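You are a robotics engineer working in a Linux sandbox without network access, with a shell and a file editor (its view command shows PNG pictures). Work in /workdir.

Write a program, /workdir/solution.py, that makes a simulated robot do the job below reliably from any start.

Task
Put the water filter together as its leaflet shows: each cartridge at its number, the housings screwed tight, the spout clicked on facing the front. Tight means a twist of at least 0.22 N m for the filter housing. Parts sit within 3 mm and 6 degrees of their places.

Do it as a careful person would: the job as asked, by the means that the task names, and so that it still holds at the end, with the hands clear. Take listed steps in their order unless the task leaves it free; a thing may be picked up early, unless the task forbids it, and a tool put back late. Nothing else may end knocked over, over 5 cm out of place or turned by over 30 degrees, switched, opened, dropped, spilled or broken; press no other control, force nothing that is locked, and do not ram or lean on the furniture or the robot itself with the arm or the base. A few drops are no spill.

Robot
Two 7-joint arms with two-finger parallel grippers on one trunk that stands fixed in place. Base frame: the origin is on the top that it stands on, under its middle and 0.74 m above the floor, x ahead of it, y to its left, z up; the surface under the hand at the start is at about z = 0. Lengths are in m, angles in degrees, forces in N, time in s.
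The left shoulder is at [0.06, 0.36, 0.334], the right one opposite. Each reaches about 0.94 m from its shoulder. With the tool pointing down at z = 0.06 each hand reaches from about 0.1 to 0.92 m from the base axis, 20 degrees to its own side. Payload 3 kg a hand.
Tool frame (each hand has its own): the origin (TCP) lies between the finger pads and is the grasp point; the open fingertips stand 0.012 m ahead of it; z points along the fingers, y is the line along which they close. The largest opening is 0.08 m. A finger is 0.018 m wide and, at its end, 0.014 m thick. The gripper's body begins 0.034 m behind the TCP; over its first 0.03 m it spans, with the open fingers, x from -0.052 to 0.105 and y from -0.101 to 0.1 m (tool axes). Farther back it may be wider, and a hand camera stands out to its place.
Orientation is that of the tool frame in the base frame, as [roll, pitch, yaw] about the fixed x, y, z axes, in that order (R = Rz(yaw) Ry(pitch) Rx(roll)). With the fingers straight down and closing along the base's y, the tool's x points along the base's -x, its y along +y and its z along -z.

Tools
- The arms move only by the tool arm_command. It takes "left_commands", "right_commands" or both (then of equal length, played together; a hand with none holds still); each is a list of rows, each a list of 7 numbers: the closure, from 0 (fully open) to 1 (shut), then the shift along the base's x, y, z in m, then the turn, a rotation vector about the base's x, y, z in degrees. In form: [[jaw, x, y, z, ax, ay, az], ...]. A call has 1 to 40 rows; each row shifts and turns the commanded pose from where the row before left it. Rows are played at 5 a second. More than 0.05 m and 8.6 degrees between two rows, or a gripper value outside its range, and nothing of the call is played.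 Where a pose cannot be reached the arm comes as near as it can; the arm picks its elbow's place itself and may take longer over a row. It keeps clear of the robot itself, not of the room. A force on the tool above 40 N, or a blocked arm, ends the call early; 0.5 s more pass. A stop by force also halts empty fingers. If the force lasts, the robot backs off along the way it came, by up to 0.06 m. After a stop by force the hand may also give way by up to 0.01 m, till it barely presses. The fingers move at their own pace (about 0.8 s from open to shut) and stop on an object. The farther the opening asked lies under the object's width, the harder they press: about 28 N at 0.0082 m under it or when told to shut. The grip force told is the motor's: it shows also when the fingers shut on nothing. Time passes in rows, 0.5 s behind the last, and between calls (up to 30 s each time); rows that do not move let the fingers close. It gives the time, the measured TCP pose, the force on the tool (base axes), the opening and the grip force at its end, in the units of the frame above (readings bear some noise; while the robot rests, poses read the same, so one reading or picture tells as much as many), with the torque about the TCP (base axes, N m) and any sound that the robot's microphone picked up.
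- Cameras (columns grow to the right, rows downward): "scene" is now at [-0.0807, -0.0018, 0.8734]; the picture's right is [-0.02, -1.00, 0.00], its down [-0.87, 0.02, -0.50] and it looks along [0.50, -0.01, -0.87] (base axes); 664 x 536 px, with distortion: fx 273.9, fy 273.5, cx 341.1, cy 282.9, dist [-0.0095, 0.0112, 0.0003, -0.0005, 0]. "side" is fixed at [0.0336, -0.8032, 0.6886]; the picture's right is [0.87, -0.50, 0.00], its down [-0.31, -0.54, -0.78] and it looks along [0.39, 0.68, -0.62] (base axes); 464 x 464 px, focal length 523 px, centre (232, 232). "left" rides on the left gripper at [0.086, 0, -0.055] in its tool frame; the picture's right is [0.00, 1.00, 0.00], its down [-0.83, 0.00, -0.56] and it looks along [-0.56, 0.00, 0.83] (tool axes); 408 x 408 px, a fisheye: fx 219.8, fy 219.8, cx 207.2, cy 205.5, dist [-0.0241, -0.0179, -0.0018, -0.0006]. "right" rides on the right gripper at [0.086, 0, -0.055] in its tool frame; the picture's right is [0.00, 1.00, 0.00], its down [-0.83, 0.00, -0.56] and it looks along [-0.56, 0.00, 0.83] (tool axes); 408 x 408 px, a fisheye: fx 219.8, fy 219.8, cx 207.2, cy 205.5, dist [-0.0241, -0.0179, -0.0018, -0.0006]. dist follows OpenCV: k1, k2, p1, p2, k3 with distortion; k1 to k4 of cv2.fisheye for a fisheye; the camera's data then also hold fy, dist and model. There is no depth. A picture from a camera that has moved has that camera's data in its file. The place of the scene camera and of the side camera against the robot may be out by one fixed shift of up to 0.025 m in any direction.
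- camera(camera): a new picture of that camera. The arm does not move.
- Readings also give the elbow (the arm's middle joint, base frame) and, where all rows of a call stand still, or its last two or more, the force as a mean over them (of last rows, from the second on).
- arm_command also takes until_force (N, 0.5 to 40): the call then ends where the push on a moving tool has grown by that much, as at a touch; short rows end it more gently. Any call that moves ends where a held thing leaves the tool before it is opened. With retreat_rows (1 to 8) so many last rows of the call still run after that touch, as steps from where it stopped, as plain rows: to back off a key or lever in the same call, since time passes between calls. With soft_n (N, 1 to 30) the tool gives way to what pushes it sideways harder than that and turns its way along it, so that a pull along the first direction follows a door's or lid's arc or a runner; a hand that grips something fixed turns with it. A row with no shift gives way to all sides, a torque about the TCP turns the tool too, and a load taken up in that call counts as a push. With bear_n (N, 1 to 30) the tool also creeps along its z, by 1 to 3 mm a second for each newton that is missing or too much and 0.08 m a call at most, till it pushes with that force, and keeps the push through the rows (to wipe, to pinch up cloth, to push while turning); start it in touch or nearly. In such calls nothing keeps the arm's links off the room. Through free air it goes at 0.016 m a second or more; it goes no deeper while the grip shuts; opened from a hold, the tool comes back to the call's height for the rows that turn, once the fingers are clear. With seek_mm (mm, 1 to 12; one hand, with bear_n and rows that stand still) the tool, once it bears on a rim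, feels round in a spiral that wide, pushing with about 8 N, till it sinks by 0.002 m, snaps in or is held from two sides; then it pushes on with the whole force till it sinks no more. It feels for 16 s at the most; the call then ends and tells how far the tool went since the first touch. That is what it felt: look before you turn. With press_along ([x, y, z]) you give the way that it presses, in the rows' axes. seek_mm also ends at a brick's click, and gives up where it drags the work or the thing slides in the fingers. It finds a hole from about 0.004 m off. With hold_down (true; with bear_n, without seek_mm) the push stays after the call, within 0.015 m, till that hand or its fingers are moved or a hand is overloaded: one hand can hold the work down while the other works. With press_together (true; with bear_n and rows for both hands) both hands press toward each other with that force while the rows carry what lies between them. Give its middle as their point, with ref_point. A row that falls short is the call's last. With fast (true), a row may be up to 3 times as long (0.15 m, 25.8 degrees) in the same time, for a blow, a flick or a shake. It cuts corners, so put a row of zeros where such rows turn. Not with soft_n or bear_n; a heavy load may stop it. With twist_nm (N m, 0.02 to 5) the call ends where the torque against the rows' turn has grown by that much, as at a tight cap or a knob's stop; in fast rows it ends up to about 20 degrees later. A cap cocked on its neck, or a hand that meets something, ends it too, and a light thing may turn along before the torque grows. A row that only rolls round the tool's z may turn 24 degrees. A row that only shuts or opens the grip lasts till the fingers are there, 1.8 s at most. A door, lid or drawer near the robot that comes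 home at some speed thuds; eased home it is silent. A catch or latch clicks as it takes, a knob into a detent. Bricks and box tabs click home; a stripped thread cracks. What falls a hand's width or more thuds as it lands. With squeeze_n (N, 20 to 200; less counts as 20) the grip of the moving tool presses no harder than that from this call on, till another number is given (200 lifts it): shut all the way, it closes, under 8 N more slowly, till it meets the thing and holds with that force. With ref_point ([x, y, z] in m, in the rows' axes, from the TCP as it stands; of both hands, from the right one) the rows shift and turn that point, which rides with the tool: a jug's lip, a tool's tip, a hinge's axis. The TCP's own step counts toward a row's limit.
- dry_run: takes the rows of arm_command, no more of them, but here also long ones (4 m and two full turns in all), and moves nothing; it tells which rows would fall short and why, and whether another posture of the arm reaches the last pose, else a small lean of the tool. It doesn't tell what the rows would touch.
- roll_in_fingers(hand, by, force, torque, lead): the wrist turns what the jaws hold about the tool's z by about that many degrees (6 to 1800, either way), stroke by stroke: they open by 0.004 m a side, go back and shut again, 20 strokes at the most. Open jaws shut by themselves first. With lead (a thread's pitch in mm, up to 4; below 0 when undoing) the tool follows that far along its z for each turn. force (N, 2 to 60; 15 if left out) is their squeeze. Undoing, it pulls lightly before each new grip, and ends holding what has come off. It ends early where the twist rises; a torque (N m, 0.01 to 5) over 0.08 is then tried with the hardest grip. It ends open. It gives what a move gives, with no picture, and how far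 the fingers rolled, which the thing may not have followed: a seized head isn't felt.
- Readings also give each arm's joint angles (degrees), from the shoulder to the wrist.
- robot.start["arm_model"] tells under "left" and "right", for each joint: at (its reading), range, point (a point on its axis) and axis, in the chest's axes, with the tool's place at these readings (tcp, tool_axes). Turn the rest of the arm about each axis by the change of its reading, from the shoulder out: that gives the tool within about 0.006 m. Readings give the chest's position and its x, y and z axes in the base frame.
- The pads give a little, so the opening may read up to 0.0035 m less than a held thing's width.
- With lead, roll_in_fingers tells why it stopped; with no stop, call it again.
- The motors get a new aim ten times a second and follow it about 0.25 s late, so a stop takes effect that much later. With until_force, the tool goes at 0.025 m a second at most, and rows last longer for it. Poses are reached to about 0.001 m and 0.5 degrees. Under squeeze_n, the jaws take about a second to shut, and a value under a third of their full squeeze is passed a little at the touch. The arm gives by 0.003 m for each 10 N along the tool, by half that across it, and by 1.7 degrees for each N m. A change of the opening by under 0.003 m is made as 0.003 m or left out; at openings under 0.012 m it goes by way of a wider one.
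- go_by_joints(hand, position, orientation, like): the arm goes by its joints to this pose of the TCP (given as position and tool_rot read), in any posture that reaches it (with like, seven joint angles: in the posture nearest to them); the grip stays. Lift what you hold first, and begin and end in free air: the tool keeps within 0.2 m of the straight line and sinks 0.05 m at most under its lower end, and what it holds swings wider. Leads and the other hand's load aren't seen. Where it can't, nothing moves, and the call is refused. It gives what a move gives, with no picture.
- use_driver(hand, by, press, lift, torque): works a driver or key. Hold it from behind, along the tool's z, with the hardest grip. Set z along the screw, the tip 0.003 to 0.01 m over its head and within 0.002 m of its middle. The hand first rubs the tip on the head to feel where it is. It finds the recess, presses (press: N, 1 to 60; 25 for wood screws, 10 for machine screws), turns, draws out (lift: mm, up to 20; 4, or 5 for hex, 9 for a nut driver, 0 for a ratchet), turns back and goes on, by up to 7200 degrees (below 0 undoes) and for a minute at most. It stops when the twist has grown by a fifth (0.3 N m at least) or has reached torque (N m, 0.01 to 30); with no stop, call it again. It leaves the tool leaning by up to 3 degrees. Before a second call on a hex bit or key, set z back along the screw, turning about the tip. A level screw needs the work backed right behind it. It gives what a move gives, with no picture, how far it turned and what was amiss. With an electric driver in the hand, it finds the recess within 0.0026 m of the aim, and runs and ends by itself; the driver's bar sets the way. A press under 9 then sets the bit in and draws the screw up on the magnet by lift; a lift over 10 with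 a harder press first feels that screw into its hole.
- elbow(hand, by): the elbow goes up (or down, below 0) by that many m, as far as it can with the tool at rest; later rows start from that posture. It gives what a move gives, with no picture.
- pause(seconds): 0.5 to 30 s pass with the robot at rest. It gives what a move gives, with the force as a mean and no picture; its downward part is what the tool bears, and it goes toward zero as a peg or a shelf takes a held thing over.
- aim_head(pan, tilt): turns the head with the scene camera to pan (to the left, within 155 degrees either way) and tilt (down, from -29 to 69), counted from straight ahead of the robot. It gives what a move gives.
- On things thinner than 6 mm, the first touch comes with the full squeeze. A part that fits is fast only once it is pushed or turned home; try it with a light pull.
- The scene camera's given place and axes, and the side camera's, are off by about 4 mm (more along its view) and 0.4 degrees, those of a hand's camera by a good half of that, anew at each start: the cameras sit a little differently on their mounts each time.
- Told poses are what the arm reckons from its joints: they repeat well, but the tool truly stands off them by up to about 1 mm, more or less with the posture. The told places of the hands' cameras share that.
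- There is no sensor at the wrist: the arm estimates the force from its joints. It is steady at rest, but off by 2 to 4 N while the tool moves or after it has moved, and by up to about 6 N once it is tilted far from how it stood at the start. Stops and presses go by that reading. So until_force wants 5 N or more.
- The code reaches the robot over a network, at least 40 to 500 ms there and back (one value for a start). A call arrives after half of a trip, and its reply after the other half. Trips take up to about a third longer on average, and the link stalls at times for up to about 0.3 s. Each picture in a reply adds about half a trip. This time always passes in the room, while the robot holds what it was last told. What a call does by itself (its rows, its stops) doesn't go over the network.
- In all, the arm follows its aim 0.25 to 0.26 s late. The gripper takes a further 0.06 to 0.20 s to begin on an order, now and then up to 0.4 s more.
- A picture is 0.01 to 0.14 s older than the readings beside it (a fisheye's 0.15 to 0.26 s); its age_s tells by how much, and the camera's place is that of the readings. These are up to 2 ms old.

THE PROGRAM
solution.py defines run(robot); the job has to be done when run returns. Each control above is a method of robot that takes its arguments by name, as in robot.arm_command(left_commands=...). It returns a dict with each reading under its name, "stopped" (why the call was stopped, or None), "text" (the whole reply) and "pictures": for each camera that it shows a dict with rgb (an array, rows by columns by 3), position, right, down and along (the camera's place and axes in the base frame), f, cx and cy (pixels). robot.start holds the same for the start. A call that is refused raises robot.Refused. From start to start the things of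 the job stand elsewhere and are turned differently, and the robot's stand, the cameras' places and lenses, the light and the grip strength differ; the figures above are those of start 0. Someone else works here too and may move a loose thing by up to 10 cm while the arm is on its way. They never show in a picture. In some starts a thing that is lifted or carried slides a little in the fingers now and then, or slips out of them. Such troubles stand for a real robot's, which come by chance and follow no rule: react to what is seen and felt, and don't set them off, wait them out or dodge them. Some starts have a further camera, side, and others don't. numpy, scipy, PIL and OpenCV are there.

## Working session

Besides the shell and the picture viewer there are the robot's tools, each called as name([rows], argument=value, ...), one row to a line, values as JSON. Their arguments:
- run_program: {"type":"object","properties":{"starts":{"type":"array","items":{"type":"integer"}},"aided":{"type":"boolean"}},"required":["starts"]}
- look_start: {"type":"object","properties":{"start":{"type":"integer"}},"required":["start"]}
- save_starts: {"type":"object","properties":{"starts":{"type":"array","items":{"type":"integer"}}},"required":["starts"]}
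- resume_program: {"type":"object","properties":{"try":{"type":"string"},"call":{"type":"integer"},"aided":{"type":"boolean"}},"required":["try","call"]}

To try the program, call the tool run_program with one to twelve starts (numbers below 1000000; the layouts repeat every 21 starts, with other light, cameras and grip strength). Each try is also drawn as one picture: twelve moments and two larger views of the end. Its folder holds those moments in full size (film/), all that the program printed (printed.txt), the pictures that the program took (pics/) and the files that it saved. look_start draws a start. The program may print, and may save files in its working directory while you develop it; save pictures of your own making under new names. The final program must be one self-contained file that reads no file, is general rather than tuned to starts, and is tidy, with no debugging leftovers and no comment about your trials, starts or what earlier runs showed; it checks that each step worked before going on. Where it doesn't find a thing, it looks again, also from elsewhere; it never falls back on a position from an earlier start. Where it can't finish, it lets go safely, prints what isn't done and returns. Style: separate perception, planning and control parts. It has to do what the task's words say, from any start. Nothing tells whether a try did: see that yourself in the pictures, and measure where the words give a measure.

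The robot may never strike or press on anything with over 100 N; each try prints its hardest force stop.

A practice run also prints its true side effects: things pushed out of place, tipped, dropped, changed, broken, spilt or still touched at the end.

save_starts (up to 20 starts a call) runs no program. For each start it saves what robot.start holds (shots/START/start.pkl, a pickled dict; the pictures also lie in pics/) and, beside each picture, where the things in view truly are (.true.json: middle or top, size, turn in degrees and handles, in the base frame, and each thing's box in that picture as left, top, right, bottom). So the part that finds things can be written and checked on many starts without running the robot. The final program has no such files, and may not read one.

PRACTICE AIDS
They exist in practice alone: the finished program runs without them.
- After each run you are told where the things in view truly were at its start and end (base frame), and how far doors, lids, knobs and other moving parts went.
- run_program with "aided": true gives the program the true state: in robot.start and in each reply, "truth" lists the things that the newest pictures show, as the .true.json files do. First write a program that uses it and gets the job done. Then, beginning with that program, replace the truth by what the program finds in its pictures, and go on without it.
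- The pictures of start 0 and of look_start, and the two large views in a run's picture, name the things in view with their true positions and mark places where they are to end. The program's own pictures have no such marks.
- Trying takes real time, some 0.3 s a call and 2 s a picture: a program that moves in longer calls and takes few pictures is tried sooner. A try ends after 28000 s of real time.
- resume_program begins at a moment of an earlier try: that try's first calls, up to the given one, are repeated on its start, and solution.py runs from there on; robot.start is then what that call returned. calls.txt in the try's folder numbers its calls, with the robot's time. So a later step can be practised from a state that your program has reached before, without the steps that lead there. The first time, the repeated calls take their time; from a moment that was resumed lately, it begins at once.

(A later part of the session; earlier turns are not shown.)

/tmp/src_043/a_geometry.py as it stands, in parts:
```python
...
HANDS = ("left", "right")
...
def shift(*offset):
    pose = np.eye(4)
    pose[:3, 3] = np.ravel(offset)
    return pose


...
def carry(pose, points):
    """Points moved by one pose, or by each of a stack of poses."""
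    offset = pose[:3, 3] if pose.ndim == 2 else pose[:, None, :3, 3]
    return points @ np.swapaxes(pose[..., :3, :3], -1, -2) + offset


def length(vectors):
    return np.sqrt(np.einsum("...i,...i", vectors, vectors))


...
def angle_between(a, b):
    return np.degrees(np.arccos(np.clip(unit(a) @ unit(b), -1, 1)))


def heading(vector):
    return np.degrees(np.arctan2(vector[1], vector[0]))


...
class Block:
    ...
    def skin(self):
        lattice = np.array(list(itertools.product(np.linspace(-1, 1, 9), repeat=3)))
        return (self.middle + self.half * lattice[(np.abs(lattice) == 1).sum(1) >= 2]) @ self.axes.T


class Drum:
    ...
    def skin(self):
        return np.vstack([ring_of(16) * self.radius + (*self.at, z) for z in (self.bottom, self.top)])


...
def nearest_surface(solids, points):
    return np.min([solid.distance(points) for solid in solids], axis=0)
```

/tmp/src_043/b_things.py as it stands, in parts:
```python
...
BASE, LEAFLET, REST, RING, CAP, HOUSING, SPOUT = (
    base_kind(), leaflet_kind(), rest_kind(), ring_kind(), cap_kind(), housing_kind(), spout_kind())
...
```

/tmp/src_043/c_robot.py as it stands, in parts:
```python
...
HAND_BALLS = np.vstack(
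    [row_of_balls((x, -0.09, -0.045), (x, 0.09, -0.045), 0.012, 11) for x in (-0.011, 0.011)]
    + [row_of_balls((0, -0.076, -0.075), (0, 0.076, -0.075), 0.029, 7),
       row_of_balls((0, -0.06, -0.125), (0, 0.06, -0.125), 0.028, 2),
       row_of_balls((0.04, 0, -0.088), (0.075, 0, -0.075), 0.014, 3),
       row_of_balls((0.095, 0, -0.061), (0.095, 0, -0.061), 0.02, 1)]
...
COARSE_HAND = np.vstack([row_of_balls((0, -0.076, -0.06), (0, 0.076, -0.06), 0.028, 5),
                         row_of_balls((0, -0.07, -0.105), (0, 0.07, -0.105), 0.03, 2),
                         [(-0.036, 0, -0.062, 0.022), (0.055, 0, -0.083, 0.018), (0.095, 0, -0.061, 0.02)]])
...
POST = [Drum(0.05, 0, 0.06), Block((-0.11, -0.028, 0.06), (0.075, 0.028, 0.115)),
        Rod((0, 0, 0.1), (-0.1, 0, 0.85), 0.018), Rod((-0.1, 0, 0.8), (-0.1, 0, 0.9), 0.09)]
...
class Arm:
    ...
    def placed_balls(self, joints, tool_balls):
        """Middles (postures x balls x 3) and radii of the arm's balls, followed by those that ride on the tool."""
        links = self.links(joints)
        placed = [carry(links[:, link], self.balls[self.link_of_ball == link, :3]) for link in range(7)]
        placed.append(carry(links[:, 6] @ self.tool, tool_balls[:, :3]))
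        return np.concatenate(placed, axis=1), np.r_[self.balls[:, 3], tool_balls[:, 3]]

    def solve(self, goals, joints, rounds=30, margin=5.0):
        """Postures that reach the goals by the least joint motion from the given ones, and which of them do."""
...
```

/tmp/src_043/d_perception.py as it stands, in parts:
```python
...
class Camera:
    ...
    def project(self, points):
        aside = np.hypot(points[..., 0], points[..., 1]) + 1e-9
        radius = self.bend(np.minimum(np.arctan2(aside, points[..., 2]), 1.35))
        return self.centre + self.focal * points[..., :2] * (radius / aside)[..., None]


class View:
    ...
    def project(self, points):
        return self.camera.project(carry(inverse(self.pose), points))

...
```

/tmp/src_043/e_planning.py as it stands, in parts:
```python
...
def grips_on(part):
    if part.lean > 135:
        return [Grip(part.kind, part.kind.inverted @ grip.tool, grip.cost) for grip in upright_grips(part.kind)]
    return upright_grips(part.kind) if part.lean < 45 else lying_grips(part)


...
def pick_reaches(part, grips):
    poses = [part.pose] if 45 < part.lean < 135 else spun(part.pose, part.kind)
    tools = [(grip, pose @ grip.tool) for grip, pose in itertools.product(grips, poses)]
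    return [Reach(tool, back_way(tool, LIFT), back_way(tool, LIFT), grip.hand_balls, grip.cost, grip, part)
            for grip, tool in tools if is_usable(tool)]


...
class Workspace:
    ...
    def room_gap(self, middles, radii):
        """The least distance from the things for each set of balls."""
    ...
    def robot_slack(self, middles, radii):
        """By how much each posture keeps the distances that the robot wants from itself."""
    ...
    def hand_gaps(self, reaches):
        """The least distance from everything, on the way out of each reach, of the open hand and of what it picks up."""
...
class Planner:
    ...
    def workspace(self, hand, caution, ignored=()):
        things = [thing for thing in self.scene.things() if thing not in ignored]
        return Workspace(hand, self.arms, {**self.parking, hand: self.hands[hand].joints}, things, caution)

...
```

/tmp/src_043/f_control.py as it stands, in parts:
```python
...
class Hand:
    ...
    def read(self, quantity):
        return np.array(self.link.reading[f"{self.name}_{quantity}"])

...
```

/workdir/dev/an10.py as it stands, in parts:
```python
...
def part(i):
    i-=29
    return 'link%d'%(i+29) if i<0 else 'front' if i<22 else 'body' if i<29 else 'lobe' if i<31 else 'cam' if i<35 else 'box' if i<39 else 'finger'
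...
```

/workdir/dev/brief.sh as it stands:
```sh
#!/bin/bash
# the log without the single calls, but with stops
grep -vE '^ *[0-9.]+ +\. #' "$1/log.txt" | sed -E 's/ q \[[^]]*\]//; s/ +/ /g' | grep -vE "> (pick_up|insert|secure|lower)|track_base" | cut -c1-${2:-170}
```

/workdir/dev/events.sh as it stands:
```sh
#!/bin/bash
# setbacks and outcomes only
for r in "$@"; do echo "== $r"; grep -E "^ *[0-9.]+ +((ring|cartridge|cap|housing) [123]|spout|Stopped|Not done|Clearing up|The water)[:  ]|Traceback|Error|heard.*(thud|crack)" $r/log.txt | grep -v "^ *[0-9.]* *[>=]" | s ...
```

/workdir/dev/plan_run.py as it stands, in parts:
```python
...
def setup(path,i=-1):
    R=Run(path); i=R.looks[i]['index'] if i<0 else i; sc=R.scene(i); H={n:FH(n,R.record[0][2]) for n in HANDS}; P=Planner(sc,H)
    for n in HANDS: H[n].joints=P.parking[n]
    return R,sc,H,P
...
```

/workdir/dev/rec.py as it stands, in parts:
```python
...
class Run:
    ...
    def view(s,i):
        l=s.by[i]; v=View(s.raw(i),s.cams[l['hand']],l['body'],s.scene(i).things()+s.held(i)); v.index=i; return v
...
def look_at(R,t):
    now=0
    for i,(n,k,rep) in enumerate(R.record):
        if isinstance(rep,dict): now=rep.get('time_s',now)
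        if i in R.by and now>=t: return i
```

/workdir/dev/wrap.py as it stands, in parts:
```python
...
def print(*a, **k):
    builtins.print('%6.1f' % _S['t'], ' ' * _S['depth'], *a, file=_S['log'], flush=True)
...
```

run_program(starts=[20,35,36,37,38,39,40,26], aided=true)

```text
start 20: the program ran to its end; ended at 1255 s after 526 calls; force stops 0; side effects: none; picture: runs/043_start20/film.png
truly, at the start (base frame, m): sealing ring middle [0.247, 0.25, 0.021], turned -92.0 degrees; sediment cartridge middle [0.368, 0.379, 0.048], turned -92.0 degrees; end cap middle [0.258, -0.478, 0.007], turned 96.0 degrees; sealing ring middle [0.319, 0.247, 0.021], turned -92.0 degrees; carbon cartridge middle [0.166, 0.204, 0.048], turned -47.0 degrees; end cap middle [0.342, -0.321, 0.007], turned -70.0 degrees; sealing ring middle [0.39, 0.245, 0.021], turned -92.0 degrees; block cartridge middle [0.288, 0.43, 0.048], turned -174.0 degrees; end cap middle [0.097, -0.042, 0.007], turned 162.0 degrees; filter housing middle [0.204, -0.268, 0.052], turned -103.0 degrees; filter housing middle [0.344, -0.21, 0.026], turned 162.0 degrees; filter housing middle [0.441, -0.221, 0.052], turned -80.0 degrees; filter spout middle [0.406, -0.05, 0.031], turned -126.0 degrees; filter leaflet middle [0.6, 0.089, 0.133], turned -92.0 degrees; seal rest middle [0.319, 0.247, 0.009], turned -92.0 degrees; water filter base middle [0.27, 0.007, 0.03], turned -90.0 degrees
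truly, at the end (base frame, m): sealing ring middle [0.271, -0.068, 0.041], turned -56.0 degrees; sediment cartridge middle [0.27, 0.112, 0.086], turned -138.0 degrees; end cap middle [0.27, 0.022, 0.132], turned 140.0 degrees; sealing ring middle [0.271, 0.022, 0.041], turned -171.0 degrees; carbon cartridge middle [0.27, 0.022, 0.086], turned 25.0 degrees; end cap middle [0.271, 0.112, 0.132], turned 6.0 degrees; sealing ring middle [0.27, 0.112, 0.041], turned -153.0 degrees; block cartridge middle [0.27, -0.069, 0.086], turned -153.0 degrees; end cap middle [0.078, -0.052, 0.007], turned 156.0 degrees; filter housing middle [0.204, -0.268, 0.052], turned -103.0 degrees; filter housing middle [0.344, -0.21, 0.026], turned 162.0 degrees; filter housing middle [0.441, -0.221, 0.052], turned -80.0 degrees; filter spout middle [0.406, -0.05, 0.031], turned -126.0 degrees; seal rest middle [0.318, 0.248, 0.009], turned -92.0 degrees

start 35: the program ran to its end; ended at 1282 s after 654 calls; force stops 0; side effects: none; picture: runs/043_start35/film.png
truly, at the start (base frame, m): sealing ring middle [0.374, 0.275, 0.021], turned -90.0 degrees; sediment cartridge middle [0.502, 0.405, 0.048], turned -76.0 degrees; end cap middle [0.523, -0.281, 0.007], turned 76.0 degrees; sealing ring middle [0.446, 0.275, 0.021], turned -90.0 degrees; carbon cartridge middle [0.293, 0.273, 0.048], turned -89.0 degrees; end cap middle [0.224, -0.238, 0.007], turned -123.0 degrees; sealing ring middle [0.518, 0.275, 0.021], turned -90.0 degrees; block cartridge middle [0.421, 0.372, 0.048], turned 179.0 degrees; end cap middle [0.621, -0.109, 0.007], turned 109.0 degrees; filter housing middle [0.343, -0.19, 0.026], turned 172.0 degrees; filter housing middle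 [0.454, -0.195, 0.052], turned -76.0 degrees; filter housing middle [0.534, -0.164, 0.052], turned -88.0 degrees; filter spout middle [0.485, -0.002, 0.031], turned -149.0 degrees; seal rest middle [0.446, 0.275, 0.009], turned -90.0 degrees; filter leaflet middle [0.668, 0.202, 0.133], turned -90.0 degrees; water filter base middle [0.37, 0.057, 0.03], turned -90.0 degrees
truly, at the end (base frame, m): sealing ring middle [0.371, -0.018, 0.04], turned 161.0 degrees; sediment cartridge middle [0.37, 0.162, 0.086], turned -120.0 degrees; end cap middle [0.371, 0.162, 0.132], turned 122.0 degrees; sealing ring middle [0.37, 0.163, 0.04], turned -116.0 degrees; carbon cartridge middle [0.37, 0.072, 0.086], turned -104.0 degrees; end cap middle [0.372, -0.018, 0.132], turned -166.0 degrees; sealing ring middle [0.371, 0.072, 0.04], turned -108.0 degrees; block cartridge middle [0.371, -0.018, 0.086], turned 123.0 degrees; end cap middle [0.371, 0.072, 0.132], turned 155.0 degrees; filter housing middle [0.37, -0.018, 0.095], turned -35.0 degrees; filter housing middle [0.37, 0.072, 0.095], turned -53.0 degrees; filter housing middle [0.37, 0.162, 0.095], turned -33.0 degrees; filter spout middle [0.346, -0.082, 0.069], turned -90.0 degrees; seal rest middle [0.446, 0.274, 0.009], turned -90.0 degrees; filter leaflet middle [0.668, 0.202, 0.133], turned -90.0 degrees

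start 36: the program ran to its end; ended at 1239 s after 690 calls; force stops 0; side effects: none; picture: runs/043_start36/film.png
truly, at the start (base frame, m): sealing ring middle [0.223, 0.24, 0.021], turned -94.0 degrees; sediment cartridge middle [0.377, 0.311, 0.048], turned -87.0 degrees; end cap middle [0.161, -0.266, 0.007], turned -65.0 degrees; sealing ring middle [0.295, 0.235, 0.021], turned -94.0 degrees; carbon cartridge middle [0.286, 0.328, 0.048], turned -31.0 degrees; end cap middle [0.428, -0.343, 0.007], turned 153.0 degrees; sealing ring middle [0.367, 0.229, 0.021], turned -94.0 degrees; block cartridge middle [0.186, 0.475, 0.048], turned 84.0 degrees; end cap middle [0.314, -0.4, 0.007], turned -112.0 degrees; filter housing middle [0.235, -0.254, 0.052], turned -93.0 degrees; filter housing middle [0.327, -0.25, 0.026], turned -147.0 degrees; filter housing middle [0.397, -0.106, 0.026], turned 73.0 degrees; filter spout middle [0.385, 0.034, 0.031], turned 174.0 degrees; filter leaflet middle [0.571, 0.165, 0.133], turned -93.0 degrees; seal rest middle [0.295, 0.235, 0.009], turned -94.0 degrees
truly, at the end (base frame, m): sealing ring middle [0.27, -0.068, 0.04], turned -60.0 degrees; sediment cartridge middle [0.269, 0.111, 0.086], turned -89.0 degrees; end cap middle [0.269, -0.068, 0.132], turned -51.0 degrees; sealing ring middle [0.269, 0.021, 0.04], turned -44.0 degrees; carbon cartridge middle [0.269, 0.022, 0.086], turned -59.0 degrees; end cap middle [0.27, 0.111, 0.132], turned -132.0 degrees; sealing ring middle [0.269, 0.112, 0.04], turned -95.0 degrees; block cartridge middle [0.269, -0.068, 0.086], turned 38.0 degrees; end cap middle [0.269, 0.023, 0.132], turned -40.0 degrees; filter housing middle [0.269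, 0.112, 0.095], turned 36.0 degrees; filter housing middle [0.269, -0.068, 0.095], turned -43.0 degrees; filter housing middle [0.269, 0.022, 0.095], turned -41.0 degrees; filter spout middle [0.244, -0.133, 0.069], turned -89.0 degrees; filter leaflet middle [0.571, 0.165, 0.133], turned -93.0 degrees; seal rest middle [0.296, 0.236, 0.009], turned -95.0 degrees

start 37: the program ran to its end; ended at 1138 s after 594 calls; force stops 0; side effects: none; picture: runs/043_start37/film.png
truly, at the start (base frame, m): sealing ring middle [0.309, 0.13, 0.021], turned -89.0 degrees; sediment cartridge middle [0.471, 0.213, 0.048], turned 153.0 degrees; end cap middle [0.524, -0.514, 0.007], turned -125.0 degrees; sealing ring middle [0.381, 0.131, 0.021], turned -89.0 degrees; carbon cartridge middle [0.322, 0.253, 0.048], turned -149.0 degrees; end cap middle [0.169, -0.202, 0.007], turned -144.0 degrees; sealing ring middle [0.453, 0.133, 0.021], turned -89.0 degrees; block cartridge middle [0.37, 0.375, 0.048], turned -51.0 degrees; end cap middle [0.207, -0.392, 0.007], turned -137.0 degrees; filter housing middle [0.305, -0.331, 0.052], turned -92.0 degrees; filter housing middle [0.393, -0.358, 0.026], turned -91.0 degrees; filter housing middle [0.572, -0.237, 0.052], turned -91.0 degrees; filter spout middle [0.488, -0.079, 0.031], turned -147.0 degrees; filter leaflet middle [0.651, 0.068, 0.133], turned -91.0 degrees; seal rest middle [0.381, 0.131, 0.009], turned -89.0 degrees; water filter base middle [0.32, -0.093, 0.03], turned -90.0 degrees
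truly, at the end (base frame, m): sealing ring middle [0.319, -0.169, 0.04], turned -60.0 degrees; sediment cartridge middle [0.32, 0.011, 0.086], turned 106.0 degrees; end cap middle [0.321, 0.01, 0.132], turned -51.0 degrees; sealing ring middle [0.319, -0.079, 0.04], turned -154.0 degrees; carbon cartridge middle [0.319, -0.079, 0.086], turned 164.0 degrees; end cap middle [0.32, -0.079, 0.132], turned -114.0 degrees; sealing ring middle [0.32, 0.012, 0.04], turned -102.0 degrees; block cartridge middle [0.319, -0.169, 0.086], turned 175.0 degrees; end cap middle [0.319, -0.169, 0.132], turned -49.0 degrees; filter housing middle [0.319, -0.079, 0.095], turned -144.0 degrees; filter housing middle [0.319, -0.169, 0.095], turned -21.0 degrees; filter housing middle [0.32, 0.011, 0.095], turned -52.0 degrees; filter spout middle [0.294, -0.232, 0.069], turned -93.0 degrees

start 38: the program ran to its end; ended at 1097 s after 587 calls; force stops 0; side effects: none; picture: runs/043_start38/film.png
truly, at the start (base frame, m): sealing ring middle [0.261, 0.239, 0.021], turned -87.0 degrees; sediment cartridge middle [0.316, 0.374, 0.048], turned -74.0 degrees; end cap middle [0.347, -0.408, 0.007], turned 18.0 degrees; sealing ring middle [0.333, 0.242, 0.021], turned -87.0 degrees; carbon cartridge middle [0.231, 0.328, 0.048], turned -96.0 degrees; end cap middle [0.102, -0.072, 0.007], turned 114.0 degrees; sealing ring middle [0.405, 0.246, 0.021], turned -87.0 degrees; block cartridge middle [0.379, 0.435, 0.048], turned -75.0 degrees; end cap middle [0.173, -0.182, 0.007], turned 118.0 degrees; filter housing middle [0.258, -0.214, 0.026], turned -141.0 degrees; filter housing middle [0.344, -0.225, 0.052], turned -84.0 degrees; filter housing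 middle [0.466, -0.245, 0.026], turned -56.0 degrees; filter spout middle [0.409, -0.005, 0.031], turned -163.0 degrees; filter leaflet middle [0.583, 0.101, 0.133], turned -94.0 degrees; seal rest middle [0.333, 0.242, 0.009], turned -87.0 degrees
truly, at the end (base frame, m): sealing ring middle [0.27, -0.068, 0.04], turned -45.0 degrees; sediment cartridge middle [0.269, 0.112, 0.086], turned -120.0 degrees; end cap middle [0.269, 0.112, 0.132], turned 72.0 degrees; sealing ring middle [0.269, 0.022, 0.04], turned -134.0 degrees; carbon cartridge middle [0.27, 0.022, 0.086], turned -110.0 degrees; end cap middle [0.269, 0.022, 0.132], turned 114.0 degrees; sealing ring middle [0.269, 0.112, 0.04], turned -165.0 degrees; block cartridge middle [0.269, -0.068, 0.086], turned -148.0 degrees; end cap middle [0.269, -0.068, 0.132], turned 151.0 degrees; filter housing middle [0.269, -0.068, 0.095], turned -40.0 degrees; filter housing middle [0.269, 0.112, 0.095], turned -14.0 degrees; filter housing middle [0.269, 0.022, 0.095], turned -83.0 degrees; filter spout middle [0.245, -0.131, 0.069], turned -91.0 degrees; seal rest middle [0.332, 0.242, 0.009], turned -87.0 degrees; filter leaflet middle [0.583, 0.101, 0.133], turned -94.0 degrees

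start 39: the program ran to its end; ended at 924 s after 573 calls; force stops 0; side effects: none; picture: runs/043_start39/film.png
truly, at the start (base frame, m): sealing ring middle [0.361, 0.233, 0.021], turned -91.0 degrees; sediment cartridge middle [0.366, 0.323, 0.048], turned -116.0 degrees; end cap middle [0.356, -0.404, 0.007], turned 138.0 degrees; sealing ring middle [0.433, 0.231, 0.021], turned -91.0 degrees; carbon cartridge middle [0.238, 0.343, 0.048], turned -35.0 degrees; end cap middle [0.235, -0.228, 0.007], turned 172.0 degrees; sealing ring middle [0.505, 0.23, 0.021], turned -91.0 degrees; block cartridge middle [0.376, 0.403, 0.048], turned -5.0 degrees; end cap middle [0.479, -0.306, 0.007], turned -157.0 degrees; filter housing middle [0.354, -0.219, 0.052], turned -94.0 degrees; filter housing middle [0.445, -0.219, 0.052], turned -75.0 degrees; filter housing middle [0.559, -0.224, 0.052], turned -78.0 degrees; filter spout middle [0.465, -0.101, 0.031], turned -173.0 degrees; seal rest middle [0.433, 0.231, 0.009], turned -91.0 degrees; filter leaflet middle [0.679, 0.102, 0.133], turned -94.0 degrees; water filter base middle [0.37, 0.007, 0.03], turned -90.0 degrees
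truly, at the end (base frame, m): sealing ring middle [0.368, -0.068, 0.04], turned -65.0 degrees; sediment cartridge middle [0.37, 0.112, 0.086], turned -146.0 degrees; end cap middle [0.369, 0.022, 0.132], turned -162.0 degrees; sealing ring middle [0.369, 0.023, 0.04], turned -115.0 degrees; carbon cartridge middle [0.369, 0.021, 0.086], turned -49.0 degrees; end cap middle [0.369, -0.069, 0.132], turned 95.0 degrees; sealing ring middle [0.37, 0.112, 0.04], turned -137.0 degrees; block cartridge middle [0.369, -0.068, 0.086], turned -92.0 degrees; end cap middle [0.371, 0.113, 0.132], turned -113.0 degrees; filter housing middle [0.369, -0.068, 0.095], turned -86.0 degrees; filter housing middle [0.37, 0.022, 0.095], turned -36.0 degrees; filter housing middle [0.37, 0.112, 0.095], turned -26.0 degrees; filter spout middle [0.345, -0.132, 0.069], turned -90.0 degrees; seal rest middle [0.433, 0.232, 0.009], turned -91.0 degrees

start 40: the program ran to its end; ended at 1201 s after 632 calls; force stops 1, the hardest at 52 N; side effects: none; picture: runs/043_start40/film.png
truly, at the start (base frame, m): sealing ring middle [0.3, 0.305, 0.021], turned -97.0 degrees; sediment cartridge middle [0.403, 0.435, 0.048], turned -119.0 degrees; end cap middle [0.497, -0.204, 0.007], turned -35.0 degrees; sealing ring middle [0.371, 0.296, 0.021], turned -97.0 degrees; carbon cartridge middle [0.21, 0.402, 0.048], turned -91.0 degrees; end cap middle [0.232, -0.244, 0.007], turned -167.0 degrees; sealing ring middle [0.443, 0.287, 0.021], turned -97.0 degrees; block cartridge middle [0.522, 0.506, 0.048], turned -169.0 degrees; end cap middle [0.428, -0.379, 0.007], turned -134.0 degrees; filter housing middle [0.157, -0.078, 0.052], turned -83.0 degrees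; filter housing middle [0.442, -0.048, 0.052], turned -67.0 degrees; filter housing middle [0.353, -0.214, 0.052], turned -41.0 degrees; filter spout middle [0.485, 0.075, 0.031], turned -135.0 degrees; filter leaflet middle [0.653, 0.215, 0.133], turned -87.0 degrees; seal rest middle [0.371, 0.296, 0.009], turned -97.0 degrees; water filter base middle [0.32, 0.057, 0.03], turned -90.0 degrees
truly, at the end (base frame, m): sealing ring middle [0.321, -0.019, 0.04], turned -176.0 degrees; sediment cartridge middle [0.32, 0.162, 0.086], turned -165.0 degrees; end cap middle [0.32, 0.162, 0.132], turned 24.0 degrees; sealing ring middle [0.321, 0.072, 0.04], turned -114.0 degrees; carbon cartridge middle [0.321, 0.072, 0.086], turned -140.0 degrees; end cap middle [0.321, -0.019, 0.132], turned 150.0 degrees; sealing ring middle [0.32, 0.162, 0.04], turned -164.0 degrees; block cartridge middle [0.321, -0.019, 0.086], turned 102.0 degrees; end cap middle [0.321, 0.071, 0.132], turned -90.0 degrees; filter housing middle [0.32, 0.071, 0.095], turned -94.0 degrees; filter housing middle [0.32, 0.161, 0.095], turned -43.0 degrees; filter housing middle [0.321, -0.019, 0.095], turned -28.0 degrees; filter spout middle [0.296, -0.083, 0.069], turned -89.0 degrees; seal rest middle [0.371, 0.296, 0.009], turned -97.0 degrees; filter leaflet middle [0.653, 0.215, 0.133], turned -87.0 degrees

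start 26: the program ran to its end; ended at 1085 s after 637 calls; force stops 0; side effects: none; picture: runs/043_start26/film.png
truly, at the start (base frame, m): sealing ring middle [0.327, 0.199, 0.021], turned -91.0 degrees; sediment cartridge middle [0.413, 0.285, 0.048], turned -106.0 degrees; end cap middle [0.241, -0.348, 0.007], turned 11.0 degrees; sealing ring middle [0.399, 0.198, 0.021], turned -91.0 degrees; carbon cartridge middle [0.236, 0.307, 0.048], turned 165.0 degrees; end cap middle [0.187, -0.227, 0.007], turned 93.0 degrees; sealing ring middle [0.471, 0.197, 0.021], turned -91.0 degrees; block cartridge middle [0.332, 0.479, 0.048], turned 36.0 degrees; end cap middle [0.218, -0.506, 0.007], turned 27.0 degrees; filter housing middle [0.299, -0.277, 0.052], turned -105.0 degrees; filter housing middle [0.387, -0.263, 0.052], turned -87.0 degrees; filter housing middle [0.518, -0.205, 0.026], turned 15.0 degrees; filter spout middle [0.485, -0.11, 0.031], turned -143.0 degrees; filter leaflet middle [0.641, 0.067, 0.133], turned -91.0 degrees; seal rest middle [0.399, 0.198, 0.009], turned -91.0 degrees
truly, at the end (base frame, m): sealing ring middle [0.32, -0.118, 0.04], turned -95.0 degrees; sediment cartridge middle [0.32, 0.062, 0.086], turned -137.0 degrees; end cap middle [0.319, -0.028, 0.132], turned 75.0 degrees; sealing ring middle [0.32, -0.027, 0.04], turned 165.0 degrees; carbon cartridge middle [0.319, -0.028, 0.086], turned 179.0 degrees; end cap middle [0.321, -0.117, 0.133], turned 104.0 degrees; sealing ring middle [0.32, 0.062, 0.041], turned -116.0 degrees; block cartridge middle [0.32, -0.118, 0.086], turned -102.0 degrees; end cap middle [0.319, 0.062, 0.132], turned 87.0 degrees; filter housing middle [0.319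, -0.028, 0.095], turned -156.0 degrees; filter housing middle [0.32, 0.062, 0.095], turned -48.0 degrees; filter housing middle [0.319, -0.118, 0.095], turned 64.0 degrees; filter spout middle [0.295, -0.182, 0.069], turned -90.0 degrees; seal rest middle [0.398, 0.198, 0.009], turned -91.0 degrees
```

```bash
cd /workdir; dev/events.sh runs/043_*; dev/brief.sh runs/043_start20 170 | sed -n '/complete cap 3/,$p' | grep -v "^ *\(base\|leaflet\|rest\|housing\|spout\) at" | head -70
```

```text
== runs/043_start20
 369.0 . #230 go_ l -> [422.7 231.1 240.9] [ 178.2 -28.1 -179.6] F [ -7.3 -19.3 0.2] Mz -1.06 gap 0.0 19.7 STOP the held thing left the tool
 369.0 cartridge 3: the left arm was stopped: the held thing left the tool
 621.5 cap 3: no cap is within reach
 754.7 cap 3: no cap is within reach
 811.3 cap 3: no cap is within reach
 856.0 cap 3: no cap is within reach
 898.4 cap 3: no cap is within reach
 943.5 cap 3: no cap is within reach
 981.9 cap 3: no cap is within reach
1048.2 cap 3: no cap is within reach
1097.1 cap 3: no cap is within reach
1221.8 cap 3: no cap is within reach
1221.8 Stopped: Setback('cap 3 could not be fitted')
1254.5 Not done: cap 3, housing 1, housing 2, housing 3, spout
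== runs/043_start26
1084.8 The water filter is put together.
== runs/043_start35
1003.0 housing 2: the housing is not down and tight
1281.9 The water filter is put together.
== runs/043_start36
 202.7 ring 3: the fingers missed the ring
1238.9 The water filter is put together.
== runs/043_start37
1137.6 The water filter is put together.
== runs/043_start38
1097.0 The water filter is put together.
== runs/043_start39
 422.4 cap 3: the cap has moved
 923.9 The water filter is put together.
== runs/043_start40
 915.4 housing 2: the housing is not down and tight
1122.7 housing 3: the housing is not down and tight
1200.3 The water filter is put together.
 621.5 > complete cap 3
 621.5 cap 3: no cap is within reach
 621.5 > recover 
 621.5 > survey 
 679.9 = find_parts 
 cap at [ 96.6 -41.7 7. ] lean 0.0 | err [-0.4 0.3 -0. ] true tilt 0
 679.9 = next_pick <right [135.6 -26.3 18.7] tilt -25 yaw 112 cost 1316> (31.3s)
 715.2 = track cap at [ 96.3 -42.3 7. ] lean 0.0 | err [-0.7 -0.3 -0. ] true tilt 0 (0.1s)
 732.3 > survey 
 754.7 = find_parts 
 cap at [ 57.1 -60.9 7. ] lean 0.0 | err [-2.9 1.1 0. ] true tilt 0
 754.7 cap 3: no cap is within reach
 754.7 > recover 
 754.7 > survey 
 811.3 = find_parts 
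 cap at [ 58.6 -60.9 7. ] lean 0.0 | err [-1.4 1.1 -0. ] true tilt 0
 811.3 cap 3: no cap is within reach
 811.3 > recover 
 811.3 > survey 
 856.0 = find_parts 
 cap at [ 64.5 -60.9 19.7] lean 90.0 | err [ 4.5 1.1 12.7] true tilt 0
 856.0 cap 3: no cap is within reach
 856.0 > recover 
 856.0 > survey 
 898.4 = find_parts 
 cap at [ 57.6 -63.1 7. ] lean 0.0 | err [-2.4 -1.1 -0. ] true tilt 0
 898.4 cap 3: no cap is within reach
 898.4 > recover 
 898.4 > survey 
 943.5 = find_parts 
 cap at [ 57. -61.5 7. ] lean 0.0 | err [-3. 0.5 0. ] true tilt 0
 943.5 cap 3: no cap is within reach
 943.5 > recover 
 943.5 > survey 
 981.9 = find_parts 
 cap at [ 58.4 -60.5 7. ] lean 0.0 | err [-1.6 1.5 0. ] true tilt 0
 981.9 cap 3: no cap is within reach
 981.9 > recover 
 981.9 > survey 
1026.9 = find_parts 
 cap at [ 66.9 -67. 19.7] lean 90.0 | err [ 6.9 -5. 12.7] true tilt 0
1048.2 = find_parts 
 cap at [ 59.1 -60.7 7. ] lean 0.0 | err [-0.9 1.3 0. ] true tilt 0
1048.2 cap 3: no cap is within reach
1048.2 > recover 
1048.2 > survey 
1097.1 = find_parts 
 cap at [ 57.7 -60.9 7. ] lean 0.0 | err [-2.3 1.1 0. ] true tilt 0
1097.1 cap 3: no cap is within reach
1097.1 > recover 
1097.1 > survey 
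1140.9 = find_parts 
 cap at [ 56.9 -60.6 7. ] lean 0.0 | err [-3.1 1.4 0. ] true tilt 0
1140.9 = next_pick <right [ 21.9 -84.7 18.7] tilt -25 yaw 116 cost 1146> (30.3s)
1178.5 = track cap at [ 59.3 -62.6 7. ] lean 0.0 | err [-0.7 -0.6 -0. ] true tilt 0 (0.1s)
1193.1 > survey 
1221.8 = find_parts 
 cap at [ 76.9 -51.9 7. ] lean 0.0 | err [-1.1 0.1 -0. ] true tilt 0
1221.8 cap 3: no cap is within reach
1221.8 > recover 
1221.8 Stopped: Setback('cap 3 could not be fitted')
1221.8 > finish 
1254.5 Not done: cap 3, housing 1, housing 2, housing 3, spout
```

```bash
cd /workdir; ls runs/043_start20 runs/043_start20/film | head -40; dev/brief.sh runs/043_start20 170 | sed -n '1,24p' | cut -c1-120; dev/brief.sh runs/043_start20 170 | grep -n "next_pick\|complete" | sed -n '12,26p'
```

```text
runs/043_start20:
calls.txt
film
film.png
log.txt
pics
printed.txt
record.pkl
solution.py

runs/043_start20/film:
00_0s.png
01_37s.png
02_95s.png
03_135s.png
04_191s.png
05_268s.png
06_333s.png
07_482s.png
08_713s.png
09_889s.png
10_1080s.png
11_1255s.png
 3.0 > complete ring 1
 3.0 > survey 
 18.6 = calibrate [-1.5 1.6 2.1 -0.8 2.4 1.4] (0.3s)
 36.9 = calibrate [ 2.8 2.1 1.6 1.6 -2.5 -1. ] (0.3s)
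 36.9 = find_parts 
 base at [269.7 6.4 30. ] lean 0.0 yaw -0.2 | err [-0.3 -0.6 -0. ] true tilt 0 yaw 0.0
 leaflet at [504.6 90.7 132.5] lean 0.0 yaw -2.2 | err [-95.4 1.7 -0.5] true tilt 0 yaw -2.0
 rest at [319. 247. 9.] lean 0.0 yaw -2.1 | err [ 0. -0. -0.] true tilt 0 yaw -2.0
 housing at [ 343.6 -211.3 26. ] lean 90.0 | err [-0.4 -1.3 -0. ] true tilt 90
 housing at [ 440. -222.9 52. ] lean 0.0 | err [-1. -1.9 0. ] true tilt 0
 housing at [ 202.6 -269.7 52. ] lean 0.0 | err [-1.4 -1.7 0. ] true tilt 0
 cap at [ 256.6 -478.2 7. ] lean 0.0 | err [-1.4 -0.2 0. ] true tilt 0
 cap at [ 97.1 -41.4 7. ] lean 0.0 | err [ 0.1 0.6 -0. ] true tilt 0
 cap at [ 341.2 -320. 7. ] lean 0.0 | err [-0.8 1. 0. ] true tilt 0
 ring at [391.5 243.5 20.5] lean 0.0 | err [ 1.5 -1.5 -0.5] true tilt 0
 ring at [319.3 246.8 20.5] lean 0.0 | err [ 0.3 -0.2 -0.5] true tilt 0
 ring at [247.4 249.8 20.5] lean 0.0 | err [ 0.4 -0.2 -0.5] true tilt 0
 cartridge 2 at [166.1 204.2 47.5] lean 0.0 | err [ 0.1 0.2 -0.5] true tilt 0
 cartridge 3 at [290.2 430. 47.5] lean 0.0 | err [ 2.2 -0. -0.5] true tilt 0
 cartridge 1 at [367.8 379.5 47.5] lean 0.0 | err [-0.2 0.5 -0.5] true tilt 0
 spout at [405.5 -49.5 31.5] lean 0.0 yaw -37.0 | err [-0.5 0.5 0.5] true tilt 0 yaw -36.0 (39.3s)
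 36.9 = next_pick <left [408.1 260.2 30.5] tilt -0 yaw -45 cost 307> (4.1s)
 73.8 = track ring at [390.8 244.3 20.5] lean 0.0 | err [ 0.8 -0.7 -0.5] true tilt 0 (0.1s)
 77.1 = track ring at [390.4 244.6 20.5] lean 0.0 | err [ 0.4 -0.4 -0.5] true tilt 0 (0.1s)
77: 349.9 = next_pick <left [291.5 430.3 81.6] tilt 28 yaw 15 cost 266> (2.2s)
109: 430.4 = next_pick <left [426.1 522.7 18.9] tilt 45 yaw 85 cost 315> (1.6s)
117: 509.0 > complete cap 1
118: 509.0 = next_pick <right [ 341. -320.7 16.4] tilt 15 yaw 45 cost 264> (4.1s)
126: 564.3 > complete cap 2
127: 564.3 = next_pick <right [ 258.5 -479.9 17.3] tilt 28 yaw -15 cost 292> (3.6s)
135: 621.5 > complete cap 3
148: 679.9 = next_pick <right [135.6 -26.3 18.7] tilt -25 yaw 112 cost 1316> (31.3s)
265:1140.9 = next_pick <right [ 21.9 -84.7 18.7] tilt -25 yaw 116 cost 1146> (30.3s)
```

View /workdir/runs/043_start20/film.png

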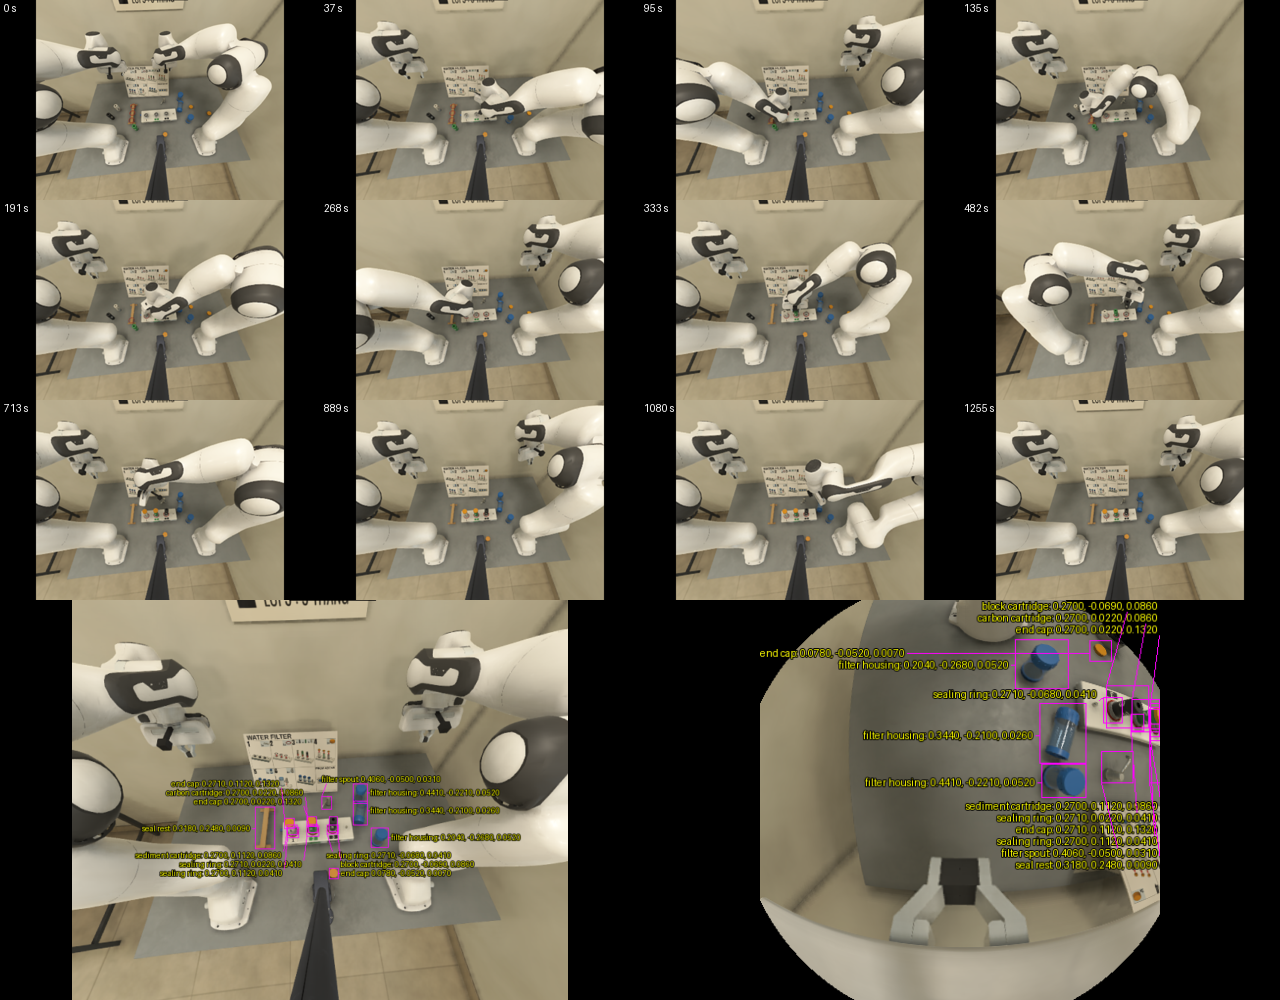

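```bash
cd /workdir; cat > dev/q38.py <<'E'
import sys; A=sys.argv[1:]; sys.argv=sys.argv[:1]
exec(open('/workdir/dev/plan_run.py').read())
run='runs/043_start20'; R=Run(run); i=look_at(R,625); del R
R,sc,H,P=setup(run,i); part=[p for p in sc.loose if p.kind is CAP][0]; print(part.middle, len(sc.filled))
rs=pick_reaches(part,grips_on(part))
for hand in HANDS:
  sp=P.workspace(hand,0.45,[part]); gaps=sp.hand_gaps(rs); out=[]
  for r,g in zip(rs,gaps):
    hb=np.vstack([HAND_BALLS]); post=min((nearest_surface(POST,carry(shift(s*r.way_out)@r.tool,hb[:,:3]))-hb[:,3]).min() for s in (0,.25,.5,.75,1))
    pc=min((nearest_surface(POST,carry(shift(s*r.way_out)@r.tool,COARSE_HAND[:,:3]))-COARSE_HAND[:,3]).min() for s in (0,.25,.5,.75,1))
    st=sp.random.uniform(sp.arm.low,sp.arm.high,(30,7)); st[:,1:4]=(0,0,130)+0.6*(st[:,1:4]-(0,0,90)); q,ok=sp.arm.solve(r.tool,st)
    if ok.any() and g>0 and post>0:
        q=q[ok]; m,rad=sp.arm.placed_balls(q,COARSE_HAND); s=sp.robot_slack(m,rad); k=np.argmax(s); L=len(sp.arm.balls)
        out.append((min(g,post),'tilt %3.0f yaw %4.0f room %.0f post %.0f coarse %.0f slack %.0f armroom %.0f'%(angle_between(-r.tool[:3,2],Z)*np.sign(r.tool[2,0]+1e-9),heading(-r.tool[:2,0]),g*1e3,post*1e3,pc*1e3,s[k]*1e3,sp.room_gap(m[k:k+1,:L],rad[:L])[0]*1e3),q[k].round()))
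  print(hand,len(out))
  for o in sorted(out,key=lambda o:-o[0])[:14]: print('  ',o[1],o[2])
E
OPENBLAS_NUM_THREADS=1 timeout 500 python3 dev/q38.py; ls start0/pics; python3 -c "
from PIL import Image
a=Image.open('start0/pics/000_side.png'); print(a.size)"
```

```text
[ 0.097 -0.042  0.007] 8
left 8
   tilt  48 yaw  -90 room 7 post 6 coarse 6 slack -35 armroom 57 [-26. -94. 104. 110.  63. 111. -50.]
   tilt  28 yaw   15 room 30 post 5 coarse 4 slack -11 armroom 36 [ 46.  26.  33. 147.  56.  17.  36.]
   tilt -28 yaw  135 room 4 post 4 coarse 4 slack -11 armroom 17 [  25.   41.   48.  136.  -25.   44. -131.]
   tilt  38 yaw  -90 room 17 post 3 coarse 3 slack -14 armroom 60 [101.  34. -14. 124.   6.  61.  -9.]
   tilt  48 yaw  -75 room 7 post 3 coarse 3 slack -12 armroom 30 [ 47.  46.  35. 115. -18.  76.  22.]
   tilt -28 yaw  120 room 4 post 2 coarse 4 slack -11 armroom 60 [  99.   28.  -17.  133.   25.   49. -178.]
   tilt -28 yaw  105 room 4 post 2 coarse 4 slack -11 armroom 27 [-159.  -52. -123.  130.  -47.   62. -139.]
   tilt  48 yaw  -60 room 5 post 0 coarse 0 slack -15 armroom -3 [ 32.  52.  45. 118. -20.  73.  35.]
right 6
   tilt  28 yaw   15 room 30 post 5 coarse 4 slack -11 armroom 36 [-159.  -27. -134.  158.    7.   21.   44.]
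   tilt -28 yaw  135 room 4 post 4 coarse 4 slack -11 armroom 24 [ -48.   94.   51.  162. -119.   56.  -20.]
   tilt  48 yaw  -75 room 7 post 3 coarse 3 slack -12 armroom 29 [ -9.  48.  53. 160. 159.  28. -57.]
   tilt -28 yaw  120 room 4 post 2 coarse 4 slack -11 armroom 14 [ 131.  -94. -132.  164. -131.   55.   -2.]
   tilt -28 yaw  105 room 4 post 2 coarse 4 slack -11 armroom -2 [ 159.  -62. -125.  160. -144.   32.   56.]
   tilt  48 yaw  -60 room 5 post 0 coarse 0 slack -15 armroom 35 [ 49.  20.  18. 162. 130.  44.  -6.]
000_left.json
000_left.png
000_right.json
000_right.png
000_scene.json
000_scene.png
000_side.json
000_side.png
(464, 464)
```

```bash
cd /workdir; cat > dev/q39.py <<'E'
import sys; A=sys.argv[1:]; sys.argv=sys.argv[:1]
exec(open('/workdir/dev/plan_run.py').read())
run='runs/043_start20'; R=Run(run)
c=[]
for l in R.looks:
    pic=R.record[l['index']][2]['pictures'][l['hand']]; p=np.array(pic['position']); d=np.array([0,0,0.08])-p
    a=angle_between(d,np.array(pic['along']))
    if a<45: c.append((length(d),a,l['index'],l['hand'],p.round(2)))
c.sort(key=lambda x:x[0])
for x in c[:14]: print(x)
ims=[]
for x in [c[0],c[1],c[3],c[5],c[7],c[9]]:
    v=R.view(x[2]); im=R.record[x[2]][2]['pictures'][x[3]]['rgb'].copy(); im=cv2.resize((255*(im/255.)**0.6).astype(np.uint8),None,fx=1.5,fy=1.5,interpolation=cv2.INTER_CUBIC)
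    for s,col in zip(POST[:3],((255,0,0),(0,255,0),(0,0,255))):
        for p in v.project(s.skin()): cv2.circle(im,tuple((p*1.5).round().astype(int)),1,col,-1)
    ims.append(im)
from PIL import Image
Image.fromarray(np.vstack([np.hstack(ims[:3]),np.hstack(ims[3:])])).save('v/a.png')
E
OPENBLAS_NUM_THREADS=1 timeout 500 python3 dev/q39.py
```

```text
(np.float64(0.2143246369412532), np.float64(4.9332665587035285), 504, 'right', array([ 0.07, -0.18,  0.18]))
(np.float64(0.21584137694149377), np.float64(36.85857073038572), 514, 'right', array([-0.01, -0.07,  0.29]))
(np.float64(0.23454971754406356), np.float64(29.79130045999943), 387, 'right', array([ 0.17, -0.12,  0.18]))
(np.float64(0.26603362569419675), np.float64(23.660256099430633), 396, 'right', array([ 0.17, -0.03,  0.28]))
(np.float64(0.27026265002770916), np.float64(19.974362044235704), 473, 'right', array([ 0.18, -0.  ,  0.29]))
(np.float64(0.2778000719942311), np.float64(29.713591669027437), 511, 'right', array([0.18, 0.04, 0.29]))
(np.float64(0.2996380483183002), np.float64(13.190835887437508), 476, 'right', array([ 0.17, -0.13,  0.29]))
(np.float64(0.33315274274722695), np.float64(17.71022003460927), 516, 'right', array([ 0.23, -0.13,  0.29]))
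(np.float64(0.3758433982392135), np.float64(36.53440512844872), 113, 'right', array([0.34, 0.06, 0.22]))
(np.float64(0.3814801174373312), np.float64(16.581100367769665), 203, 'right', array([0.37, 0.02, 0.17]))
(np.float64(0.3819111022214463), np.float64(34.501245618246244), 100, 'right', array([0.35, 0.03, 0.22]))
(np.float64(0.3823654926899131), np.float64(38.20420990701042), 14, 'left', array([ 0.34, -0.03,  0.24]))
(np.float64(0.38279856321569444), np.float64(11.240496517983955), 273, 'left', array([ 0.36, -0.12,  0.14]))
(np.float64(0.39283896191696666), np.float64(37.46969337403685), 129, 'right', array([ 0.36, -0.04,  0.22]))
```

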